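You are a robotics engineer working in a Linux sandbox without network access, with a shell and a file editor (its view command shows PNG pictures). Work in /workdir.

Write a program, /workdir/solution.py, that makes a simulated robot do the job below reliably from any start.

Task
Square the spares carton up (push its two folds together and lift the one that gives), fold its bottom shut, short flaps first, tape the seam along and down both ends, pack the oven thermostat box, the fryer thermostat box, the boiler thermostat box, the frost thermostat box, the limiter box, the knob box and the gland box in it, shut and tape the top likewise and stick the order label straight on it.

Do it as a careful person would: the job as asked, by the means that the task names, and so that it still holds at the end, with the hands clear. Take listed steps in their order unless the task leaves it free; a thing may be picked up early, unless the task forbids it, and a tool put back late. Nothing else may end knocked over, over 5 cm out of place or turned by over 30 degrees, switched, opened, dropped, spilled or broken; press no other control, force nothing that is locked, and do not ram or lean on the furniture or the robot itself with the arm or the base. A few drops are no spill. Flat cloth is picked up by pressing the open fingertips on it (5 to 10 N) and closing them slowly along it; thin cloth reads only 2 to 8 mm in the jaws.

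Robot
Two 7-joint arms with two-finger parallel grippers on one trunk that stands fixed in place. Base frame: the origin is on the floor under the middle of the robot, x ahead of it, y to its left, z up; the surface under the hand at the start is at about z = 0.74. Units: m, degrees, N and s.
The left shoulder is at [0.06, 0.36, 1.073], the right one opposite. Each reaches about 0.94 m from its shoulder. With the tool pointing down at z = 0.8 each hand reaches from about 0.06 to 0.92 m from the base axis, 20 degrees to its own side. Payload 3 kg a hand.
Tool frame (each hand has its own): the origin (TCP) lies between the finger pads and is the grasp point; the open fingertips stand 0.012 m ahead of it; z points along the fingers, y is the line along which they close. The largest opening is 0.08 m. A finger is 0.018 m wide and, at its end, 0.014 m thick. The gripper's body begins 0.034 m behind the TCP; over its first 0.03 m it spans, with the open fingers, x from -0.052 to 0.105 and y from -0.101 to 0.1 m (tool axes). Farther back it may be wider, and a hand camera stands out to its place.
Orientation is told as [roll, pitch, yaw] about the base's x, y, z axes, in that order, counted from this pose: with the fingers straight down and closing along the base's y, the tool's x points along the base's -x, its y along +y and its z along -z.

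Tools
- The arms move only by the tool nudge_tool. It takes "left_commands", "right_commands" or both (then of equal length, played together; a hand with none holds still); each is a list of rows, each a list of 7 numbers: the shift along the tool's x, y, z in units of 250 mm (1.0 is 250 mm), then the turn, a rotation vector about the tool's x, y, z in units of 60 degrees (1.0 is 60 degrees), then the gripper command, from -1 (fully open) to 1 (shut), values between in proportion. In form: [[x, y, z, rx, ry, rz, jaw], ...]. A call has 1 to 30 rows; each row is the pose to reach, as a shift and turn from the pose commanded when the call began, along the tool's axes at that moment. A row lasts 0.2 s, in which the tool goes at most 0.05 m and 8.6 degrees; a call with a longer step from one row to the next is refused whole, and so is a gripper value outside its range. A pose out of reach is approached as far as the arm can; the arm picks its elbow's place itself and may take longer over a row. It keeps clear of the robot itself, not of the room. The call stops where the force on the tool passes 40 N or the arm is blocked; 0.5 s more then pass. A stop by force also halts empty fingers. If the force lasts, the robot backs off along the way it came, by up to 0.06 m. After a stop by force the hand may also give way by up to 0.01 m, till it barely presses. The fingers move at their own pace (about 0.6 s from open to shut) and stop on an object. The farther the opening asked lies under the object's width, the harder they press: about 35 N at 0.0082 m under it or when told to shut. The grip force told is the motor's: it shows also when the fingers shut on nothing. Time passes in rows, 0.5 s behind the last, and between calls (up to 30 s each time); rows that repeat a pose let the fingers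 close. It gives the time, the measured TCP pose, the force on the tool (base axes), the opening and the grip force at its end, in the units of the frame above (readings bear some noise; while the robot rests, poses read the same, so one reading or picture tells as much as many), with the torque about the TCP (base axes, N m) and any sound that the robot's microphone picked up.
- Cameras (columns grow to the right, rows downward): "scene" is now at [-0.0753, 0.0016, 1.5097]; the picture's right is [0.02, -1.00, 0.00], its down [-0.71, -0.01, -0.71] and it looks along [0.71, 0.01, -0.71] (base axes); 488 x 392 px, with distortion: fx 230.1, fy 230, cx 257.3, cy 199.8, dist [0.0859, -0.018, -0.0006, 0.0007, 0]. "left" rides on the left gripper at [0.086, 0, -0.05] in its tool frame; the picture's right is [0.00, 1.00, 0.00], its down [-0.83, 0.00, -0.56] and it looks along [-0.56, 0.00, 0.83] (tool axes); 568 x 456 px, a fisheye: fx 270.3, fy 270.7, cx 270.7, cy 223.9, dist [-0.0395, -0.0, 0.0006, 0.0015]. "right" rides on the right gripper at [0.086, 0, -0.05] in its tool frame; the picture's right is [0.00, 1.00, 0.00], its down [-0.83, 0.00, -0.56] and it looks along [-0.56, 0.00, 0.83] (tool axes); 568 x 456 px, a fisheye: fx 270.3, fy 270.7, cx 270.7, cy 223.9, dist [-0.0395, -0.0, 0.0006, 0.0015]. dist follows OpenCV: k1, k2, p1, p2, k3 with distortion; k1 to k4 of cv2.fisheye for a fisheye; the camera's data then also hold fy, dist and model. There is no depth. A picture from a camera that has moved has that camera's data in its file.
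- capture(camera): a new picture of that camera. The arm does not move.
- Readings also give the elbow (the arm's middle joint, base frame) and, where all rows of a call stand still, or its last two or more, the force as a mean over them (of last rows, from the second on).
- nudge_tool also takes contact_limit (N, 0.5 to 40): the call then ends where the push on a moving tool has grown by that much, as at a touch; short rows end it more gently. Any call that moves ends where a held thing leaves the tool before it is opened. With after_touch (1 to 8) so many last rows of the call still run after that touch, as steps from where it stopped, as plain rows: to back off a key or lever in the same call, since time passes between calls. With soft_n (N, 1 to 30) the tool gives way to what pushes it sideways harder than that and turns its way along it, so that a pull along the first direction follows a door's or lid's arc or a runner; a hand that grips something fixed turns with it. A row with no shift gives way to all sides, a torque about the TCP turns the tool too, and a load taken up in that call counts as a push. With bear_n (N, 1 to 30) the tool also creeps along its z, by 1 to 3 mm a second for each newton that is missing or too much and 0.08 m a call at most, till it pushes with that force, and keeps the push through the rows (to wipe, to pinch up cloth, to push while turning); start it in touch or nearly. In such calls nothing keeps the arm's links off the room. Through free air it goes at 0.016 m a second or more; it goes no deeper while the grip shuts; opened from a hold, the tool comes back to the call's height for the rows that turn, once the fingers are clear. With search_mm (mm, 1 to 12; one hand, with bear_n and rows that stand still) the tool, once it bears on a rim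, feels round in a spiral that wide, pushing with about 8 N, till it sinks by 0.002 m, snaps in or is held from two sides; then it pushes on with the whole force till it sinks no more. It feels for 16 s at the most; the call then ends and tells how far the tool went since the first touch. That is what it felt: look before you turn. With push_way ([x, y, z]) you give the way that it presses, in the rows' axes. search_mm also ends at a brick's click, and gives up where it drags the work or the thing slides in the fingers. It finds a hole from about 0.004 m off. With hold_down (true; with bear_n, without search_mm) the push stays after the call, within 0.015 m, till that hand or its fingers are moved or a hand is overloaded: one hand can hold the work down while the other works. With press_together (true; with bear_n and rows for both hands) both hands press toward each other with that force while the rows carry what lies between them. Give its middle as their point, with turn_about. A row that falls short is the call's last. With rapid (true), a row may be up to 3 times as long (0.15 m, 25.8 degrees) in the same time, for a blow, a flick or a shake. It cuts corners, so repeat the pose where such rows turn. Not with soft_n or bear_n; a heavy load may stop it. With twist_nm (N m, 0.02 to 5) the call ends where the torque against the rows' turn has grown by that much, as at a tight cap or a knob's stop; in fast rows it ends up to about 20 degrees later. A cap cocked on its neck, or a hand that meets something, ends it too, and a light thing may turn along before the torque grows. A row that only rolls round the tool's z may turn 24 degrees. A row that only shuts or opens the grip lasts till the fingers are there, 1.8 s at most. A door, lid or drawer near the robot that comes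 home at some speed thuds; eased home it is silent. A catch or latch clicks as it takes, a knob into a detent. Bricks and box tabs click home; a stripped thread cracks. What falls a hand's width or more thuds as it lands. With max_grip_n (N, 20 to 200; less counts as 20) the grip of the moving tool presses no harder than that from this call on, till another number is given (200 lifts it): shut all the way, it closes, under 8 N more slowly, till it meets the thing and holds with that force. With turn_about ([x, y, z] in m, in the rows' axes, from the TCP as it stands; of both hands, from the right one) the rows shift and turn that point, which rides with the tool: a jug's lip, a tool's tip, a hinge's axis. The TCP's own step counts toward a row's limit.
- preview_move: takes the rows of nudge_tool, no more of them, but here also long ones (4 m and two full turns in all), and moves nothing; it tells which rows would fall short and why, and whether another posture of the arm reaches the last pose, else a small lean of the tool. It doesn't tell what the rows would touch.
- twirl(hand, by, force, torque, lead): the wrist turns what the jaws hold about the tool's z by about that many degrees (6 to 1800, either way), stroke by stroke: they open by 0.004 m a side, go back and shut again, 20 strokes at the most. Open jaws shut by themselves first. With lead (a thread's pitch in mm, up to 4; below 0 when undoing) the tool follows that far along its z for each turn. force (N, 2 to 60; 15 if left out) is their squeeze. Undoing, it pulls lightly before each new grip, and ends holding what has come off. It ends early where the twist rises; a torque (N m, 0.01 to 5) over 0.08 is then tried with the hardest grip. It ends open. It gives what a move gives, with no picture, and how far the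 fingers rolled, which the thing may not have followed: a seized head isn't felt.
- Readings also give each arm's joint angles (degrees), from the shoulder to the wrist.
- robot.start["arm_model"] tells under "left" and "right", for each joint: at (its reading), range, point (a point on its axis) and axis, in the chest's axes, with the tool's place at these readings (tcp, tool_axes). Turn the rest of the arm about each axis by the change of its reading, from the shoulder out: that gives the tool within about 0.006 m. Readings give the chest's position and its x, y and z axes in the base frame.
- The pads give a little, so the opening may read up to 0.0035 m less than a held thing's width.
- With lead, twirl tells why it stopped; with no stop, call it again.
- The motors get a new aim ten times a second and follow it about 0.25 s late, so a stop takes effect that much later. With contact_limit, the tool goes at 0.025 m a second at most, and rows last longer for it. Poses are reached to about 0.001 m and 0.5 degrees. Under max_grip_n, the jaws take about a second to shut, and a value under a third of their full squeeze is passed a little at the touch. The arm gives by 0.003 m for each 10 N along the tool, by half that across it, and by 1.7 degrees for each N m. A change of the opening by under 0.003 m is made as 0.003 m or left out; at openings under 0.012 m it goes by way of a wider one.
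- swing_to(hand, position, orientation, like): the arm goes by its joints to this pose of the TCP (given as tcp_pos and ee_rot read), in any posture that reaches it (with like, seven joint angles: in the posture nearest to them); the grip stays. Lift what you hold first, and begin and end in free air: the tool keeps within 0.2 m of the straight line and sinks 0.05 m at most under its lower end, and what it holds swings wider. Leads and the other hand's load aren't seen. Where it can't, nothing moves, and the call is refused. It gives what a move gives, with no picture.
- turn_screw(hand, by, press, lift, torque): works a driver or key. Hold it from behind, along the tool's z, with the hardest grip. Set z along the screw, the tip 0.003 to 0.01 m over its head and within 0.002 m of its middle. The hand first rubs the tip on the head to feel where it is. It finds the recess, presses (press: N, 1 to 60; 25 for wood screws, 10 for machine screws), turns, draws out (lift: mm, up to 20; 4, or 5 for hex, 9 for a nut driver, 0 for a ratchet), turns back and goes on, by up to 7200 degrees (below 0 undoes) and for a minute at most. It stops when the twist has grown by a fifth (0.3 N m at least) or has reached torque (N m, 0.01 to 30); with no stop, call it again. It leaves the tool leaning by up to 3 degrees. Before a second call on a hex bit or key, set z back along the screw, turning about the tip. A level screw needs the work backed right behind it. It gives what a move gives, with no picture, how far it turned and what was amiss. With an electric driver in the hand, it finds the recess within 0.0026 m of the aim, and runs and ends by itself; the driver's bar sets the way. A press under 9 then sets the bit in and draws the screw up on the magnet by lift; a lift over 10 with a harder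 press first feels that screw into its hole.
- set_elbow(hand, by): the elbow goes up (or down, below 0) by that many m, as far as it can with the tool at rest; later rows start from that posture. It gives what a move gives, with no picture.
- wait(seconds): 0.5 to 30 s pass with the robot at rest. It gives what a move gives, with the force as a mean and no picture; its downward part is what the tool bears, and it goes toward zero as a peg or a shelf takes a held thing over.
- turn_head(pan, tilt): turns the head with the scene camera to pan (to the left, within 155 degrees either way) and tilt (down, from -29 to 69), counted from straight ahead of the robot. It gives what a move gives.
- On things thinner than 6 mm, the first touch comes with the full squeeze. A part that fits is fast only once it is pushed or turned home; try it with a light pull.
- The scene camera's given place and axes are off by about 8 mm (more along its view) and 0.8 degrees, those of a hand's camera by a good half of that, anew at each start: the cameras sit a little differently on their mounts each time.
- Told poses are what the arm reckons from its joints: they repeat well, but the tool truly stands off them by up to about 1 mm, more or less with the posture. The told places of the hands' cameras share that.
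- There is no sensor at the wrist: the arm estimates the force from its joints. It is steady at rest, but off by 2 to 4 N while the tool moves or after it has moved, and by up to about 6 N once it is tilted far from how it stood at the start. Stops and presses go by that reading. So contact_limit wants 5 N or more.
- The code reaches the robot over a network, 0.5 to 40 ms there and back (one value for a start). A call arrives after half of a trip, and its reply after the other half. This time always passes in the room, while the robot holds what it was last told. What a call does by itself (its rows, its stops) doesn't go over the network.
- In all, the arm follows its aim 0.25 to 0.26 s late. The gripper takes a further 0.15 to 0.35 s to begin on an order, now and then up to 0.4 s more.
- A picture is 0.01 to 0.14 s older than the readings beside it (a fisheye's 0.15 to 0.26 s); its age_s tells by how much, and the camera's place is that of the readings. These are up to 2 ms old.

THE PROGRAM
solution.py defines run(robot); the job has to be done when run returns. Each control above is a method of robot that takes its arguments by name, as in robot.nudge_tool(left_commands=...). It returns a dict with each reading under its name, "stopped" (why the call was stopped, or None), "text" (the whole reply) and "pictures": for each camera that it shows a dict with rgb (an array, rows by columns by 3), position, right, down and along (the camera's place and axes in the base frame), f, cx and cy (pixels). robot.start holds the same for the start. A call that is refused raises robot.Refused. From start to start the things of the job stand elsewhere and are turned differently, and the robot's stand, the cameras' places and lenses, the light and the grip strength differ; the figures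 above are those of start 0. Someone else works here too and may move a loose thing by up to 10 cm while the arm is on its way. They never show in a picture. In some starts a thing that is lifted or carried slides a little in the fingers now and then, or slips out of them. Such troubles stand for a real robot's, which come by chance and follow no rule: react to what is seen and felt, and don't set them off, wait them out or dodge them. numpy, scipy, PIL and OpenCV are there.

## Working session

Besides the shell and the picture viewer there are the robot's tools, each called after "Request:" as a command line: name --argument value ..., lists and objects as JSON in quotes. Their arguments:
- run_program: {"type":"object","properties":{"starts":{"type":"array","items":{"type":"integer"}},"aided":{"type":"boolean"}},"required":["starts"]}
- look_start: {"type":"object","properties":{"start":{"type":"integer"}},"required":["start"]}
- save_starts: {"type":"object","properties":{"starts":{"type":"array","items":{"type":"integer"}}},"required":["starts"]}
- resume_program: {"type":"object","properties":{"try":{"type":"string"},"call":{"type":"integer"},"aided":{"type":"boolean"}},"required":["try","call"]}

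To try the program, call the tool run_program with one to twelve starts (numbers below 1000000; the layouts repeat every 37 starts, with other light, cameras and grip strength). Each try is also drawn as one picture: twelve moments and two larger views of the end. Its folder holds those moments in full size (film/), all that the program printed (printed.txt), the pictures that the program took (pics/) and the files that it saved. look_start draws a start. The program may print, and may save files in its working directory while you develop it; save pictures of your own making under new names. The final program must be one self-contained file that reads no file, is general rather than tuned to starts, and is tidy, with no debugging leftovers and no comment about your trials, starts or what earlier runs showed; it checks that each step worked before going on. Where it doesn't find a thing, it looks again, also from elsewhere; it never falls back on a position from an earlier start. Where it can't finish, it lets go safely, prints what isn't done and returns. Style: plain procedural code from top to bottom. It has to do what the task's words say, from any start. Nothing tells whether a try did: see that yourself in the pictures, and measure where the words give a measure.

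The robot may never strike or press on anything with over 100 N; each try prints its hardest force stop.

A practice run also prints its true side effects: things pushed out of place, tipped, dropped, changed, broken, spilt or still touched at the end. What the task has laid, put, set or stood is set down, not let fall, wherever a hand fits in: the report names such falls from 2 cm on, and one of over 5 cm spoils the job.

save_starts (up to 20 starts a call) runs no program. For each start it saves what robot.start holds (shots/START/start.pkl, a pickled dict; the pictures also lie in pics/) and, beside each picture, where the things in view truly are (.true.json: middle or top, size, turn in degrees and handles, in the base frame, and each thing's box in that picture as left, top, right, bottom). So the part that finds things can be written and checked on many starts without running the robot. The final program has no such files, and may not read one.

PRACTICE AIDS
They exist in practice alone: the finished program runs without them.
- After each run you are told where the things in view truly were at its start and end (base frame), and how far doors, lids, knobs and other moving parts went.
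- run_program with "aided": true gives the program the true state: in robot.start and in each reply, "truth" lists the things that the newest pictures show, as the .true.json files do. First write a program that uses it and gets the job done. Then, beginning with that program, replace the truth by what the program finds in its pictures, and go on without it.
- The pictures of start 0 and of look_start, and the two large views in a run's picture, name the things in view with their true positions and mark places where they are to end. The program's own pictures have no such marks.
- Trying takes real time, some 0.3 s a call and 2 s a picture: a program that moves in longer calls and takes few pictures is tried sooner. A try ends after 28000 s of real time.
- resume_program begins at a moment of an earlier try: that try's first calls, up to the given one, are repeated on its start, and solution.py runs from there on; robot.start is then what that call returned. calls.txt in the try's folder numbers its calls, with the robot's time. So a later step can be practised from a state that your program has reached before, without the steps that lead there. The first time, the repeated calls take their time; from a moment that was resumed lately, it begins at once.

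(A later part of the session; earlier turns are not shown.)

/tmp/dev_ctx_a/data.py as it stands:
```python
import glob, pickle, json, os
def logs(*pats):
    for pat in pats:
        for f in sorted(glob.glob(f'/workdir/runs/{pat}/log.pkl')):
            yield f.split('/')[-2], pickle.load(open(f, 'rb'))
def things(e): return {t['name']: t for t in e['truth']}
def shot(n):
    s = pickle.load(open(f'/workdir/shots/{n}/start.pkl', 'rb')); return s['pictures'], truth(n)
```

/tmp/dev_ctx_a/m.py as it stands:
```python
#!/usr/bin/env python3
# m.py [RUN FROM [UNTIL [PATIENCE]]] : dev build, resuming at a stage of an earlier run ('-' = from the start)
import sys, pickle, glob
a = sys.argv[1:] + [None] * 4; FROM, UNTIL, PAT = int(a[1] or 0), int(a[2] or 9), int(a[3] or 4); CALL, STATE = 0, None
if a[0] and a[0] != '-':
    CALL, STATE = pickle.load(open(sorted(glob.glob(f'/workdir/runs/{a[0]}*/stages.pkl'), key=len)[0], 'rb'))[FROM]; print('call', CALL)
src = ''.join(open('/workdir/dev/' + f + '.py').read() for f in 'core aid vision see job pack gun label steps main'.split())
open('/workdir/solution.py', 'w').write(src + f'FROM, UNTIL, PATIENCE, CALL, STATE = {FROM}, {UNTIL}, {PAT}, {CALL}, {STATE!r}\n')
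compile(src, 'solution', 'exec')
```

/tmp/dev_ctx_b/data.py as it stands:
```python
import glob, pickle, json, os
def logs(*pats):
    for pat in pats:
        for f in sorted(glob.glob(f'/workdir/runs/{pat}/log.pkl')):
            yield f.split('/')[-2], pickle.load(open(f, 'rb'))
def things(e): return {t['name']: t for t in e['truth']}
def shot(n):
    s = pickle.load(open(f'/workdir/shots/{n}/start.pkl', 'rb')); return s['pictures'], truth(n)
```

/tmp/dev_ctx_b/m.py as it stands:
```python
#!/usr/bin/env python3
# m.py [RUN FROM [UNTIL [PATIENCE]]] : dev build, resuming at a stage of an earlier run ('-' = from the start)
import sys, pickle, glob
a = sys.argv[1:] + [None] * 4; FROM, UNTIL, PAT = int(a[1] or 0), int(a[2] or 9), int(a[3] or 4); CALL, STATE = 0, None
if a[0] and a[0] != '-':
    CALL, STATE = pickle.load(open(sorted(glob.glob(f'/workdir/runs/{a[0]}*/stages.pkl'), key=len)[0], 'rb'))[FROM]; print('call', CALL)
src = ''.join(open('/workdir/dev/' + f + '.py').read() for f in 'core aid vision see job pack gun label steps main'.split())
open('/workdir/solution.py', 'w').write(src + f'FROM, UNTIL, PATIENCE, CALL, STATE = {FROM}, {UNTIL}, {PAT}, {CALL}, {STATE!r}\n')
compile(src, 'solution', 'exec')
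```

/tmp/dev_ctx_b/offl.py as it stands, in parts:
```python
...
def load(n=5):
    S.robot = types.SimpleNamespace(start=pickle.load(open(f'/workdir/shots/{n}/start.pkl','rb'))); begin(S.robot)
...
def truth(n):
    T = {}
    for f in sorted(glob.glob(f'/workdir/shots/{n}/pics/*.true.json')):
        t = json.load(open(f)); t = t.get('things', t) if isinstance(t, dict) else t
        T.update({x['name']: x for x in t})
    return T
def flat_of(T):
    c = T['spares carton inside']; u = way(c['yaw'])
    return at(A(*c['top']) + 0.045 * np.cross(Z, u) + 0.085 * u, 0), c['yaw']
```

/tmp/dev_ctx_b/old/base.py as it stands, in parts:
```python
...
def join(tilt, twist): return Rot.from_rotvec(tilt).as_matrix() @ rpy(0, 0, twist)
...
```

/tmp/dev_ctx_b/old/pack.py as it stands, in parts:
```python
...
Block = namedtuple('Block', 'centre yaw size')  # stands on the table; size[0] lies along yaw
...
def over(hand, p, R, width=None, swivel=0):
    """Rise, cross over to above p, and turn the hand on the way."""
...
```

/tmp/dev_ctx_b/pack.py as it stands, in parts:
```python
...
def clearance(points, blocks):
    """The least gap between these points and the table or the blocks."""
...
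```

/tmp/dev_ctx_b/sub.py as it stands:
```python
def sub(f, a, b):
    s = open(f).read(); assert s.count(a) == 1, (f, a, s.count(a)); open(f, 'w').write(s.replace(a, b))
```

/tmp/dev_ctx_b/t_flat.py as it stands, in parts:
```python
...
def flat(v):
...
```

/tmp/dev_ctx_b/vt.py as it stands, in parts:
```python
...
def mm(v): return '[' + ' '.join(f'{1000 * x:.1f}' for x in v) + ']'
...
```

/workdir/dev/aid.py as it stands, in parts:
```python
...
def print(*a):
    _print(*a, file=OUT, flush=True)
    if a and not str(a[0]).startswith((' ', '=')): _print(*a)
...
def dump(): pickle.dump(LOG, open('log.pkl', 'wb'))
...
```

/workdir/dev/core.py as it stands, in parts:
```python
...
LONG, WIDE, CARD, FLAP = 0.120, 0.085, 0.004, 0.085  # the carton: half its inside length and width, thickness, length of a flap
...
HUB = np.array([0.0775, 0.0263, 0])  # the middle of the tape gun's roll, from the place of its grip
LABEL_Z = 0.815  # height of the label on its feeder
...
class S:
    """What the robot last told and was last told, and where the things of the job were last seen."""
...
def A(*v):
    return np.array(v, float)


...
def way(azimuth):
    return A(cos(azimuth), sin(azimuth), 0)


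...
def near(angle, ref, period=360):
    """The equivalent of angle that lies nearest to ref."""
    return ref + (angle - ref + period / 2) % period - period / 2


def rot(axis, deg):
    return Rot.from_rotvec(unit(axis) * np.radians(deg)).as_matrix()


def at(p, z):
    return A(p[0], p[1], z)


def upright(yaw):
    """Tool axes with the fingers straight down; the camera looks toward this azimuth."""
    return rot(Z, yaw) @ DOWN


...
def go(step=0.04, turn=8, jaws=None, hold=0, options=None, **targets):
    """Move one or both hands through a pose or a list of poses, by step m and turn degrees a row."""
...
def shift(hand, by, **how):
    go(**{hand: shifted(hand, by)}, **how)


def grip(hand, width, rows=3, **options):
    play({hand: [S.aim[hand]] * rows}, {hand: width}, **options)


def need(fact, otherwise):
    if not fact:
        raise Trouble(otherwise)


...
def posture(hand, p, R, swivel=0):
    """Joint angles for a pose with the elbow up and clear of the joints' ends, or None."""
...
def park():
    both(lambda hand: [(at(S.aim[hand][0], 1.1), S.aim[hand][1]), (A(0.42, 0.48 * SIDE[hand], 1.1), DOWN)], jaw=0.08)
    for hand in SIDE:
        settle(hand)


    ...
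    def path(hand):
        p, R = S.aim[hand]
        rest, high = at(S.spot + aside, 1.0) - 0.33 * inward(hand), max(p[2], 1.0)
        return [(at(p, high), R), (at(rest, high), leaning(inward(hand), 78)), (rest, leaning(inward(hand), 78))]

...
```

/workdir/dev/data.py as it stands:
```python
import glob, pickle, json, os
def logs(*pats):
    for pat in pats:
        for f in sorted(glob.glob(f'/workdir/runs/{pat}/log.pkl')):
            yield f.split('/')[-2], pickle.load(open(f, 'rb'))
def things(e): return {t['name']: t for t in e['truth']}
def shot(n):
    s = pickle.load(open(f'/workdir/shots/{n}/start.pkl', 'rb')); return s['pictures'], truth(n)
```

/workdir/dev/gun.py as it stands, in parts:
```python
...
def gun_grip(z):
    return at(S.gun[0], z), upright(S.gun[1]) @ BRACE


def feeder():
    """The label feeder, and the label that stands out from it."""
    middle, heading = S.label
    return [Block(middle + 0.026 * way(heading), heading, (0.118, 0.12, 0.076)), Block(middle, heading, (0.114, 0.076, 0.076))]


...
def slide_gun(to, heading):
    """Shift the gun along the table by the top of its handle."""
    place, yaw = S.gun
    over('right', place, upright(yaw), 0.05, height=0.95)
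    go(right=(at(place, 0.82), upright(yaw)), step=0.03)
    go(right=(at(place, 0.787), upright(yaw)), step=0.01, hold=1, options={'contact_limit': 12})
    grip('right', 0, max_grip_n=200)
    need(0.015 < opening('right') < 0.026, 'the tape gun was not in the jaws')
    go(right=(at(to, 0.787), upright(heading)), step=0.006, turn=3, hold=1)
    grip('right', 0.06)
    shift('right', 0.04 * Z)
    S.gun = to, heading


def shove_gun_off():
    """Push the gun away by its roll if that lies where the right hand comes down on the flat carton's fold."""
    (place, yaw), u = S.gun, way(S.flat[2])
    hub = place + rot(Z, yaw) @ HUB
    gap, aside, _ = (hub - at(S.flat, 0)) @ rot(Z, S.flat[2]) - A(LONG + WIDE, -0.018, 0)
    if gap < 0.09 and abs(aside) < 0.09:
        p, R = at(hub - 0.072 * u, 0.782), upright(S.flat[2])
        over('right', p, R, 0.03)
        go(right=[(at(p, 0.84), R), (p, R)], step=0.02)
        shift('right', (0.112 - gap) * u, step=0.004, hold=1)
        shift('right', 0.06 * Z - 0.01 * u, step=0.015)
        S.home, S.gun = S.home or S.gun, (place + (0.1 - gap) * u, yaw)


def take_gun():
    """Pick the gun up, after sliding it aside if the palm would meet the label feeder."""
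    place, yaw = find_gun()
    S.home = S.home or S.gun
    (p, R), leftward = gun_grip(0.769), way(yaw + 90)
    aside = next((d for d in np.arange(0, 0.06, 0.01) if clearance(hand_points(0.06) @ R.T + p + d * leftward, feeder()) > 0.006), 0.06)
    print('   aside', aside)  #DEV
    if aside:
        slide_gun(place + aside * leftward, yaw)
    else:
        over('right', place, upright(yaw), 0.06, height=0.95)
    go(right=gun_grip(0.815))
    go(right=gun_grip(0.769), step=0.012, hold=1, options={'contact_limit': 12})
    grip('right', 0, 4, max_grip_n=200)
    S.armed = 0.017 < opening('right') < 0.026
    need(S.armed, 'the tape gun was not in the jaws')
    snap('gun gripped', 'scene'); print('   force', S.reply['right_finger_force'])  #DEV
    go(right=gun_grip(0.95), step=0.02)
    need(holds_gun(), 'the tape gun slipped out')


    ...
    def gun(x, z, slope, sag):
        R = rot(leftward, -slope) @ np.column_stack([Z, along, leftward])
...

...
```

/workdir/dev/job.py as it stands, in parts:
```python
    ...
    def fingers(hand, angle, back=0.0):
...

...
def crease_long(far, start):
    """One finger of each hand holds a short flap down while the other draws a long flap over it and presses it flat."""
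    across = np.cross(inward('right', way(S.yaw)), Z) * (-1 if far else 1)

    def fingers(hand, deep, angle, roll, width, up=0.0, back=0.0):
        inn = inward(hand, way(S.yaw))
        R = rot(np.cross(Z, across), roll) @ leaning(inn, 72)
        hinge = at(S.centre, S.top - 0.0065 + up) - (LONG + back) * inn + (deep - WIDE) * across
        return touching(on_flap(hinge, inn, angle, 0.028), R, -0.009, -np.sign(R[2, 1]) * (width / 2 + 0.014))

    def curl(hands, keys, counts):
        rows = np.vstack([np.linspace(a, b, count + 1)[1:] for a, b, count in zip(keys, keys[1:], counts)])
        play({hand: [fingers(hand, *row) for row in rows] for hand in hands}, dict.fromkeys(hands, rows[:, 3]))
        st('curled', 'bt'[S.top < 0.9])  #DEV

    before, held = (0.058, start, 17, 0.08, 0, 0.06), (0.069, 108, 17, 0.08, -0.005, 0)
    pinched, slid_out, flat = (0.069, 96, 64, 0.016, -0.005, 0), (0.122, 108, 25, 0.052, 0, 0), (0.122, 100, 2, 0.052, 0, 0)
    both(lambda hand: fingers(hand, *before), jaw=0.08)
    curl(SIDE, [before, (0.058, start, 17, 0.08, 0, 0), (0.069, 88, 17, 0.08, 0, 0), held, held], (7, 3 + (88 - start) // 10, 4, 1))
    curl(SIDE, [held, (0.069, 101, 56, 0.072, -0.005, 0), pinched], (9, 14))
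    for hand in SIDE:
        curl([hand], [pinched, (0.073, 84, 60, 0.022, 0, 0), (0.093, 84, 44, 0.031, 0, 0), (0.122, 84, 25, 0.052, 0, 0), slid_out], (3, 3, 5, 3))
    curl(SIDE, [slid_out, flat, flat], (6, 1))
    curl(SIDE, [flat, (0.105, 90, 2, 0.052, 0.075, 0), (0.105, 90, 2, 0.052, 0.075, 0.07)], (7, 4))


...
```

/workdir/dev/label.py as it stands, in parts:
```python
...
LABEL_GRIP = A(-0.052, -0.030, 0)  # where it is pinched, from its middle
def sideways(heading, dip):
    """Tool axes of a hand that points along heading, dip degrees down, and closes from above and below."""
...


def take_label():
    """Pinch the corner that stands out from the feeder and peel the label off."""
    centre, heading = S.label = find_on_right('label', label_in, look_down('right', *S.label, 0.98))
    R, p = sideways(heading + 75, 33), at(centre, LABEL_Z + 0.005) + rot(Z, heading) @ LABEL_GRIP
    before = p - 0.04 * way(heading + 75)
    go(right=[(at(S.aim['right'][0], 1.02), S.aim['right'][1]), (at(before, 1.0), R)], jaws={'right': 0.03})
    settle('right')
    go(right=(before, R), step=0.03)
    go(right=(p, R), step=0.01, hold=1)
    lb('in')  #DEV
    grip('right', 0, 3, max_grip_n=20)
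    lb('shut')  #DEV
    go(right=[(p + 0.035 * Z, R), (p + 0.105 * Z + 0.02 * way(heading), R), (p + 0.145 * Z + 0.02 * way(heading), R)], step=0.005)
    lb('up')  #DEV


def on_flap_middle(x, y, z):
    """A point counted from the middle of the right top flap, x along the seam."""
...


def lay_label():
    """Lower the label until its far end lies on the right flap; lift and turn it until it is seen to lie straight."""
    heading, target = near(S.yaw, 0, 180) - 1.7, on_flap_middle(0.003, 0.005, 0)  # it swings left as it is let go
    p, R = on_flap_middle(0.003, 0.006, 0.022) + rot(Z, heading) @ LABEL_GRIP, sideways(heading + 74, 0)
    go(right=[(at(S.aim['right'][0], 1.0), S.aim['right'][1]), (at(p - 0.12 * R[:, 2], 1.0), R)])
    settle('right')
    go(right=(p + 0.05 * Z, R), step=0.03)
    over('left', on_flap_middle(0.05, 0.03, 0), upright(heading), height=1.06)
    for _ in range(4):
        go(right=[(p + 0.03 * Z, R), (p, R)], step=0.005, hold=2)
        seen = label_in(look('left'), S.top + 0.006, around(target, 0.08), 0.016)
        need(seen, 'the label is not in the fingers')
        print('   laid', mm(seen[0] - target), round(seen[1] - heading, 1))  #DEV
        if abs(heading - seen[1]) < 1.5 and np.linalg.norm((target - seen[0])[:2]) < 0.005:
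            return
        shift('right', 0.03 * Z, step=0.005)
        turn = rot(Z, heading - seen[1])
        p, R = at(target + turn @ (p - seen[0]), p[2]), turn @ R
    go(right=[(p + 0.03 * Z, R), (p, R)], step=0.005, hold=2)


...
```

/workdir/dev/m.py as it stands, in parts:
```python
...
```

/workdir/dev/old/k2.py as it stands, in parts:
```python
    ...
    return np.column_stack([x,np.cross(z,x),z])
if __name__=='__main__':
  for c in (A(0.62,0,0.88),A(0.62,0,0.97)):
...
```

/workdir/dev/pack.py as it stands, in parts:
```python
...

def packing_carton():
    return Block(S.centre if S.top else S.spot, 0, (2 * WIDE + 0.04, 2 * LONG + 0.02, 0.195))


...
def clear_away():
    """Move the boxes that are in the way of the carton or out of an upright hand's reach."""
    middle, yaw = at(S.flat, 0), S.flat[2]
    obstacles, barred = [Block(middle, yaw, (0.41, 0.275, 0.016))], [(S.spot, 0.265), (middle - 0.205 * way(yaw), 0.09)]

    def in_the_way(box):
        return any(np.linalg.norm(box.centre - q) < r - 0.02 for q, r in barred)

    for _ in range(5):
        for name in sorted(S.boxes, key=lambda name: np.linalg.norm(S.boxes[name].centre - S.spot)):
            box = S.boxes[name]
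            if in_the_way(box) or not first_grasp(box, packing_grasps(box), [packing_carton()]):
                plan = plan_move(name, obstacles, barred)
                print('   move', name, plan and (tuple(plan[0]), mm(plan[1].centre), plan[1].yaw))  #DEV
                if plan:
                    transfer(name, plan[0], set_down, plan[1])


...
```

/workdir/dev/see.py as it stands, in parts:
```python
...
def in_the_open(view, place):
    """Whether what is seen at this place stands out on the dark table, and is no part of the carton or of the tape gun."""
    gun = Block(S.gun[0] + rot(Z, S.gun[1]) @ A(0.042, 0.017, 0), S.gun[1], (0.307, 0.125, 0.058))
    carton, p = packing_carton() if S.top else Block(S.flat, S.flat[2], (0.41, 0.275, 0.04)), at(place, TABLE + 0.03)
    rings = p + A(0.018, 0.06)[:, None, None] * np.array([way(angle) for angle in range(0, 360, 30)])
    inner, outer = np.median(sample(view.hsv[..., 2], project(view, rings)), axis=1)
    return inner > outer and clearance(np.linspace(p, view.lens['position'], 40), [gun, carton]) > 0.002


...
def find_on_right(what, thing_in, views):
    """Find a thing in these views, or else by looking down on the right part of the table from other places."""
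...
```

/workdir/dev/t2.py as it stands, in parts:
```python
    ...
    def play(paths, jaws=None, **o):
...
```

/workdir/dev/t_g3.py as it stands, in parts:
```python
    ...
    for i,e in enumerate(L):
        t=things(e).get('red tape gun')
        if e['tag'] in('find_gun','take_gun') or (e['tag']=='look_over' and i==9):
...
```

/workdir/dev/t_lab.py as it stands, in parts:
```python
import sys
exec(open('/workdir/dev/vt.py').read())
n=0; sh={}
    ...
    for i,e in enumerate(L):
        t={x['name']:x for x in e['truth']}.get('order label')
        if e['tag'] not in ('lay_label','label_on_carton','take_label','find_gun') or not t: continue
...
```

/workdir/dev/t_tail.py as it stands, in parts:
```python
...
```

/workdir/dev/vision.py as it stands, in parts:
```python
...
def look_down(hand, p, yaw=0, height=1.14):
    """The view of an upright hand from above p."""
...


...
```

```bash
cd /workdir/dev; cat > t_lay.py <<'E'
exec(open('/workdir/dev/vt.py').read())
import re
def layout(n):
    T=truth(n)
    for d in glob.glob('/workdir/runs/*_start*/log.pkl'):
        if ('red tape gun' in T and 'order label' in T): break
        if int(re.search(r'start(\d+)',d).group(1))%37==n:
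            try: L=pickle.load(open(d,'rb'))
            except Exception: continue
            for e in L[:12]:
                for t in e['truth']: T.setdefault(t['name'],t)
    return T
import os
if not os.path.exists('lay.pkl'): pickle.dump({n:layout(n) for n in range(37)},open('lay.pkl','wb'))
LAY=pickle.load(open('lay.pkl','rb'))
def setup(n):
    load(n); T=LAY[n]; m,yaw=flat_of(T); S.flat=A(*m[:2],yaw); g=T.get('red tape gun'); l=T.get('order label')
    S.gun=g and (at(A(*g['centre'])+rot(Z,g['yaw'])@A(-0.042,-0.017,0),0),g['yaw']); S.label=l and (at(l['centre'],0),near(l['yaw']+90,0,180))
if __name__=='__main__':
  for n in range(37):
    setup(n); out=f'{n} flat {mm(S.flat[:2])} {S.flat[2]:.0f}'
    if S.gun:
        hub=S.gun[0]+rot(Z,S.gun[1])@HUB; gap,aside,_=(hub - at(S.flat, 0)) @ rot(Z, S.flat[2]) - A(LONG + WIDE, -0.018, 0)
        out+=f' gun {mm(S.gun[0][:2])} {S.gun[1]:.0f} gap {gap*1000:.0f} aside {aside*1000:.0f}'
    if S.label:
        c,h=S.label; R,p=sideways(h+75,33),at(c,LABEL_Z+0.005)+rot(Z,h)@LABEL_GRIP
        w=lambda q:np.linalg.norm(q-0.22*R[:,2]-A(0.06,-0.36,1.073))
        out+=f' label {mm(c[:2])} {h:.0f} reach '+' '.join(f"{w(q):.3f}{'' if posture('right',q,R) is not None else '!'}" for q in (p-0.04*way(h+75),p,p+0.02*way(h)+0.105*Z))
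    print(out.replace('.0 ',' ').replace('.0]',']'))
E
python3 t_lay.py
```

```text
0 flat [635.2 12.4] -76 gun [736.3 -326.9] 4 gap 136 aside 115 label [607 -458] -5 reach 0.550 0.539 0.540
1 flat [672.5 89.3] -108 gun [742 -295] -8 gap 100 aside 275 label [691 -477] -3 reach 0.636 0.625 0.629
2 flat [588.8 14.3] -86 gun [589 -275] 0 gap 63 aside 77 label [592 -474] 28 reach 0.684 0.656 0.653
3 flat [546.8 -63.7] -86 gun [686.6 -359.6] 5 gap 72 aside 214 label [703 -528] -3 reach 0.675 0.662 0.666
4 flat [561.8 67.3] -86 gun [601 -283] 0 gap 126 aside 112 label [750 -428] -37 reach 0.513 0.532 0.535
5 flat [635 -15] -90 gun [612 -342] 0 gap 96 aside 72 label [675 -485] 0 reach 0.641 0.628 0.631
6 flat [680 -87.5] -92 gun [665.4 -359.9] -12 gap 55 aside 94 label [564 -545] 17 reach 0.667 0.639 0.637
7 flat [648 -70] -90 gun [627 -378] 0 gap 77 aside 74 label [732 -523] 7 reach 0.739 0.722 0.726
8 flat [605.4 23.5] -87 gun [610.5 -270.7] -11 gap 82 aside 89 label [693 -457] -15 reach 0.571 0.570 0.574
9 flat [685 85] -90 gun [662 -242] 0 gap 96 aside 72 label [725 -385] 0 reach 0.632 0.626 0.631
10 flat [572.5 -9.2] -93 gun [649 -357.7] 11 gap 95 aside 181 label [553 -536] 33 reach 0.707 0.675 0.669
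11 flat [635 -65] -90 gun [612 -392] 0 gap 96 aside 72 label [675 -535] 0 reach 0.671 0.656 0.659
12 flat [652.5 -25.2] -69 gun [739.5 -345.5] -6 gap 137 aside 65 label [684 -495] -29 reach 0.522 0.529 0.533
13 flat [669.6 -58.8] -55 gun [628.6 -402.5] 2 gap 73 aside -133 label [786 -531] -7 reach 0.724 0.716 0.723
14 flat [685 -15] -90 gun [662 -342] 0 gap 96 aside 72 label [725 -485] 0 reach 0.681 0.670 0.674
15 flat [594.5 7.2] -91 gun [612 -292] 0 gap 66 aside 118 label [675 -435] 0 reach 0.613 0.603 0.606
16 flat [629.2 20.6] -107 gun [659.9 -306] -4 gap 55 aside 212 label [695 -521] -11 reach 0.628 0.621 0.625
17 flat [635 35] -90 gun [612 -292] 0 gap 96 aside 72 label [675 -435] 0 reach 0.613 0.603 0.606
18 flat [598.2 2.4] -76 gun [616.6 -308.5] 2 gap 91 aside 42 label [709 -506] -22 reach 0.579 0.581 0.586
19 flat [660.6 43.3] -67 gun [644 -239] 0 gap 54 aside -26 label [588 -371] 4 reach 0.527 0.515 0.515
20 flat [635 -65] -90 gun [612 -392] 0 gap 96 aside 72 label [675 -535] 0 reach 0.671 0.656 0.659
21 flat [646.7 -3.3] -66 gun [641.5 -302.5] -6 gap 82 aside -28 label [663 -456] 2 reach 0.624 0.611 0.614
22 flat [690.1 125.1] -72 gun [681.4 -281.5] 22 gap 147 aside -40 label [706 -469] 10 reach 0.702 0.684 0.688
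23 flat [709.5 -63.5] -75 gun [608 -374] 0 gap 63 aside -79 label [683 -530] -37 reach 0.508 0.518 0.522
24 flat [685 85] -90 gun [662 -242] 0 gap 96 aside 72 label [725 -385] 0 reach 0.632 0.626 0.631
25 flat [570 -24.9] -83 gun [634.9 -366.2] 3 gap 121 aside 120 label [753 -543] 24 reach 0.839! 0.813! 0.814!
26 flat [644.1 -77.9] -80 gun [614.9 -412.2] 3 gap 102 aside 11 label [775 -558] 5 reach 0.785 0.769 0.773
27 flat [654.9 -40.4] -88 gun [628 -369.3] 6 gap 91 aside 55 label [754 -518] 1 reach 0.727 0.715 0.720
28 flat [638.7 -53.4] -98 gun [612 -392] 0 gap 97 aside 112 label [675 -535] 0 reach 0.671 0.656 0.659
29 flat [596 -101.9] -94 gun [716.7 -387.3] -5 gap 46 aside 236 label [715 -560] -15 reach 0.649 0.643 0.648
30 flat [589.5 -57.5] -75 gun [615 -367.3] 6 gap 87 aside 43 label [753 -530] -10 reach 0.683 0.677 0.682
31 flat [635 -15] -90 gun [612 -342] 0 gap 96 aside 72 label [675 -485] 0 reach 0.641 0.628 0.631
32 flat [586 -79.9] -94 label [601 -522] 6 reach 0.634 0.614 0.614
33 flat [570.5 2.8] -89 gun [663 -270] 0 gap 44 aside 184 label [615 -428] 2 reach 0.570 0.557 0.558
34 flat [635 -65] -90 label [675 -535] 0 reach 0.671 0.656 0.659
35 flat [610.5 -69.8] -91 gun [672 -354.6] -15 gap 72 aside 166 label [727 -574] 11 reach 0.783 0.761 0.764
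36 flat [587.9 37.6] -88 label [760 -457] -10 reach 0.649 0.647 0.653
```

```bash
cd /workdir/dev; cat > /tmp/e1.py <<'E'
from sub import sub
s=open('gun.py').read()
a=s.index('def shove_gun_off'); b=s.index('def take_gun')
s=s[:a]+'''def clear_the_fold():
    """Slide the gun off if its roll lies where the right hand comes down on the flat carton's fold."""
    def room(place, yaw):
        gap, aside, _ = (place + rot(Z, yaw) @ HUB - at(S.flat, 0)) @ rot(Z, S.flat[2]) - A(LONG + WIDE, -0.018, 0)
        return np.hypot(max(gap - 0.038, 0), max(abs(aside) - 0.036, 0)) - 0.053

    def free(place, yaw):
        rim = [HUB + 0.053 * way(angle) for angle in range(0, 360, 30)]
        rest = A((-0.11, 0.011, 0), (-0.11, -0.011, 0), (0, -0.044, 0), (0.1, -0.042, 0), (0.19, -0.046, 0))
        return clearance(at(place, 0.76) + np.vstack([rim, rest]) @ rot(Z, yaw).T, feeder() + [flat_block()]) > 0.004

    place, yaw = find_gun()
    if room(place, yaw) < 0.003:
        moves = sorted(product(np.arange(-0.1, 0.11, 0.02), np.arange(-0.06, 0.005, 0.01), (0, -10, -20, -30)),
                       key=lambda move: np.hypot(*move[:2]) - 0.001 * move[2])
        places = ((place + A(x, y, 0), yaw + turn) for x, y, turn in moves)
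        to = next((to for to in places if room(*to) > 0.012 and free(*to)), None)
        print('   gun off', to and (mm(to[0] - place), to[1] - yaw))  #DEV
        need(to, 'the tape gun is in the way')
        S.home = S.home or S.gun
        slide_gun(*to)


'''+s[b:]
open('gun.py','w').write(s)
sub('gun.py', "over('right', place, upright(yaw), 0.05, height=0.95)", "over('right', place, upright(yaw), 0.042, height=0.95)")
sub('gun.py', """    grip('right', 0.06)
    shift('right', 0.04 * Z)""", """    grip('right', 0.042)
    shift('right', 0.04 * Z)""")
sub('gun.py', """    go(right=gun_grip(0.815))
""", """    go(right=gun_grip(0.815), jaws={'right': 0.06})
""")
sub('steps.py', """        park()
        shove_gun_off()
""", """        park()
        clear_the_fold()
""")
sub('see.py', "packing_carton() if S.top else Block(S.flat, S.flat[2], (0.41, 0.275, 0.04)), at", "packing_carton() if S.top else flat_block(0.04), at")
sub('pack.py', """def packing_carton():""", """def flat_block(height=0.04):
    return Block(S.flat, S.flat[2], (0.41, 0.275, height))


def packing_carton():""")
sub('see.py', "flat_block(0.04)", "flat_block()")
sub('pack.py', """    middle, yaw = at(S.flat, 0), S.flat[2]
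    obstacles, barred = [Block(middle, yaw, (0.41, 0.275, 0.016))], [(S.spot, 0.265), (middle - 0.205 * way(yaw), 0.09)]
""", """    obstacles, barred = [flat_block(0.016)], [(S.spot, 0.265), (at(S.flat, 0) - 0.205 * way(S.flat[2]), 0.09)]
""")
sub('job.py', """        play({hand: [fingers(hand, *row) for row in rows] for hand in hands}, dict.fromkeys(hands, rows[:, 3]))
""", """        widths = np.r_[rows[1:, 3], rows[-1, 3]]  # the jaws follow later than the arm
        play({hand: [fingers(hand, *row) for row in rows] for hand in hands}, dict.fromkeys(hands, widths))
""")
sub('job.py', "pinched], (9, 14))", "pinched], (9, 21))")
sub('label.py', '''def take_label():
    """Pinch the corner that stands out from the feeder and peel the label off."""
    centre, heading = S.label = find_on_right('label', label_in, look_down('right', *S.label, 0.98))
    R, p = sideways(heading + 75, 33), at(centre, LABEL_Z + 0.005) + rot(Z, heading) @ LABEL_GRIP
    before = p - 0.04 * way(heading + 75)
''', '''def label_pinch():
    """Where the label is pinched, and at what angle to its length: as nearly across it as the arm reaches."""
    centre, heading = S.label
    p = at(centre, LABEL_Z + 0.005) + rot(Z, heading) @ LABEL_GRIP
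    return p, next((angle for angle in (75, 68, 61) if posture('right', p + 0.015 * X, sideways(heading + angle, 33)) is not None), 54)


def take_label():
    """Pinch the corner that stands out from the feeder and peel the label off."""
    _, heading = S.label = find_on_right('label', label_in, look_down('right', *S.label, 0.98))
    p, angle = label_pinch()
    before, R = p - 0.035 * way(heading + 25), sideways(heading + angle, 33)
    print('   pinch', angle)  #DEV
''')
sub('label.py', """    heading, target = near(S.yaw, 0, 180) - 1.7, on_flap_middle(0.003, 0.005, 0)  # it swings left as it is let go
    p, R = on_flap_middle(0.003, 0.006, 0.022) + rot(Z, heading) @ LABEL_GRIP, sideways(heading + 74, 0)
""", """    _, angle = label_pinch()
    heading = near(S.yaw, 0, 180) - 1.7  # it swings left as it is let go
    target = on_flap_middle(0.003, 0.005 - 0.0004 * (75 - angle), 0)  # the palm has to stay clear of the wall
    p, R = target + 0.022 * Z + rot(Z, heading) @ LABEL_GRIP, sideways(heading + angle - 1, 0)
""")
E
PYTHONPATH=. python3 /tmp/e1.py; cat > /tmp/t.py <<'E'
__name__='x'
exec(open('/workdir/dev/t_lay.py').read())
def find_gun(): return S.gun
def slide_gun(to,h): print('   ->',mm(to-S.gun[0]),h-S.gun[1])
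for n in range(37):
    setup(n)
    a=label_pinch()[1]
    if a<75: print(n,'pinch',a)
    if S.gun:
        print(n,end=' ')
        try: clear_the_fold()
        except Trouble as e: print(e)
E
python3 /tmp/t.py
```

```text
0 1 2    -> [20.0 0.0 0.0] 0.0
3 4 5 6 7    -> [0.0 -20.0 0.0] 0.0
8 9 10 11 12 13 14 15 16 17 18    -> [0.0 0.0 0.0] -10.0
19    -> [0.0 -10.0 0.0] -30.0
20 21    -> [0.0 -10.0 0.0] -10.0
22 23    -> [-20.0 0.0 0.0] 0.0
24 25 pinch 61
25 26 27 28 29 30    -> [0.0 -20.0 0.0] 0.0
31 33 35 
```

```bash
cd /workdir/dev
./m.py - 0 9 4
```

```text
(no output)
```

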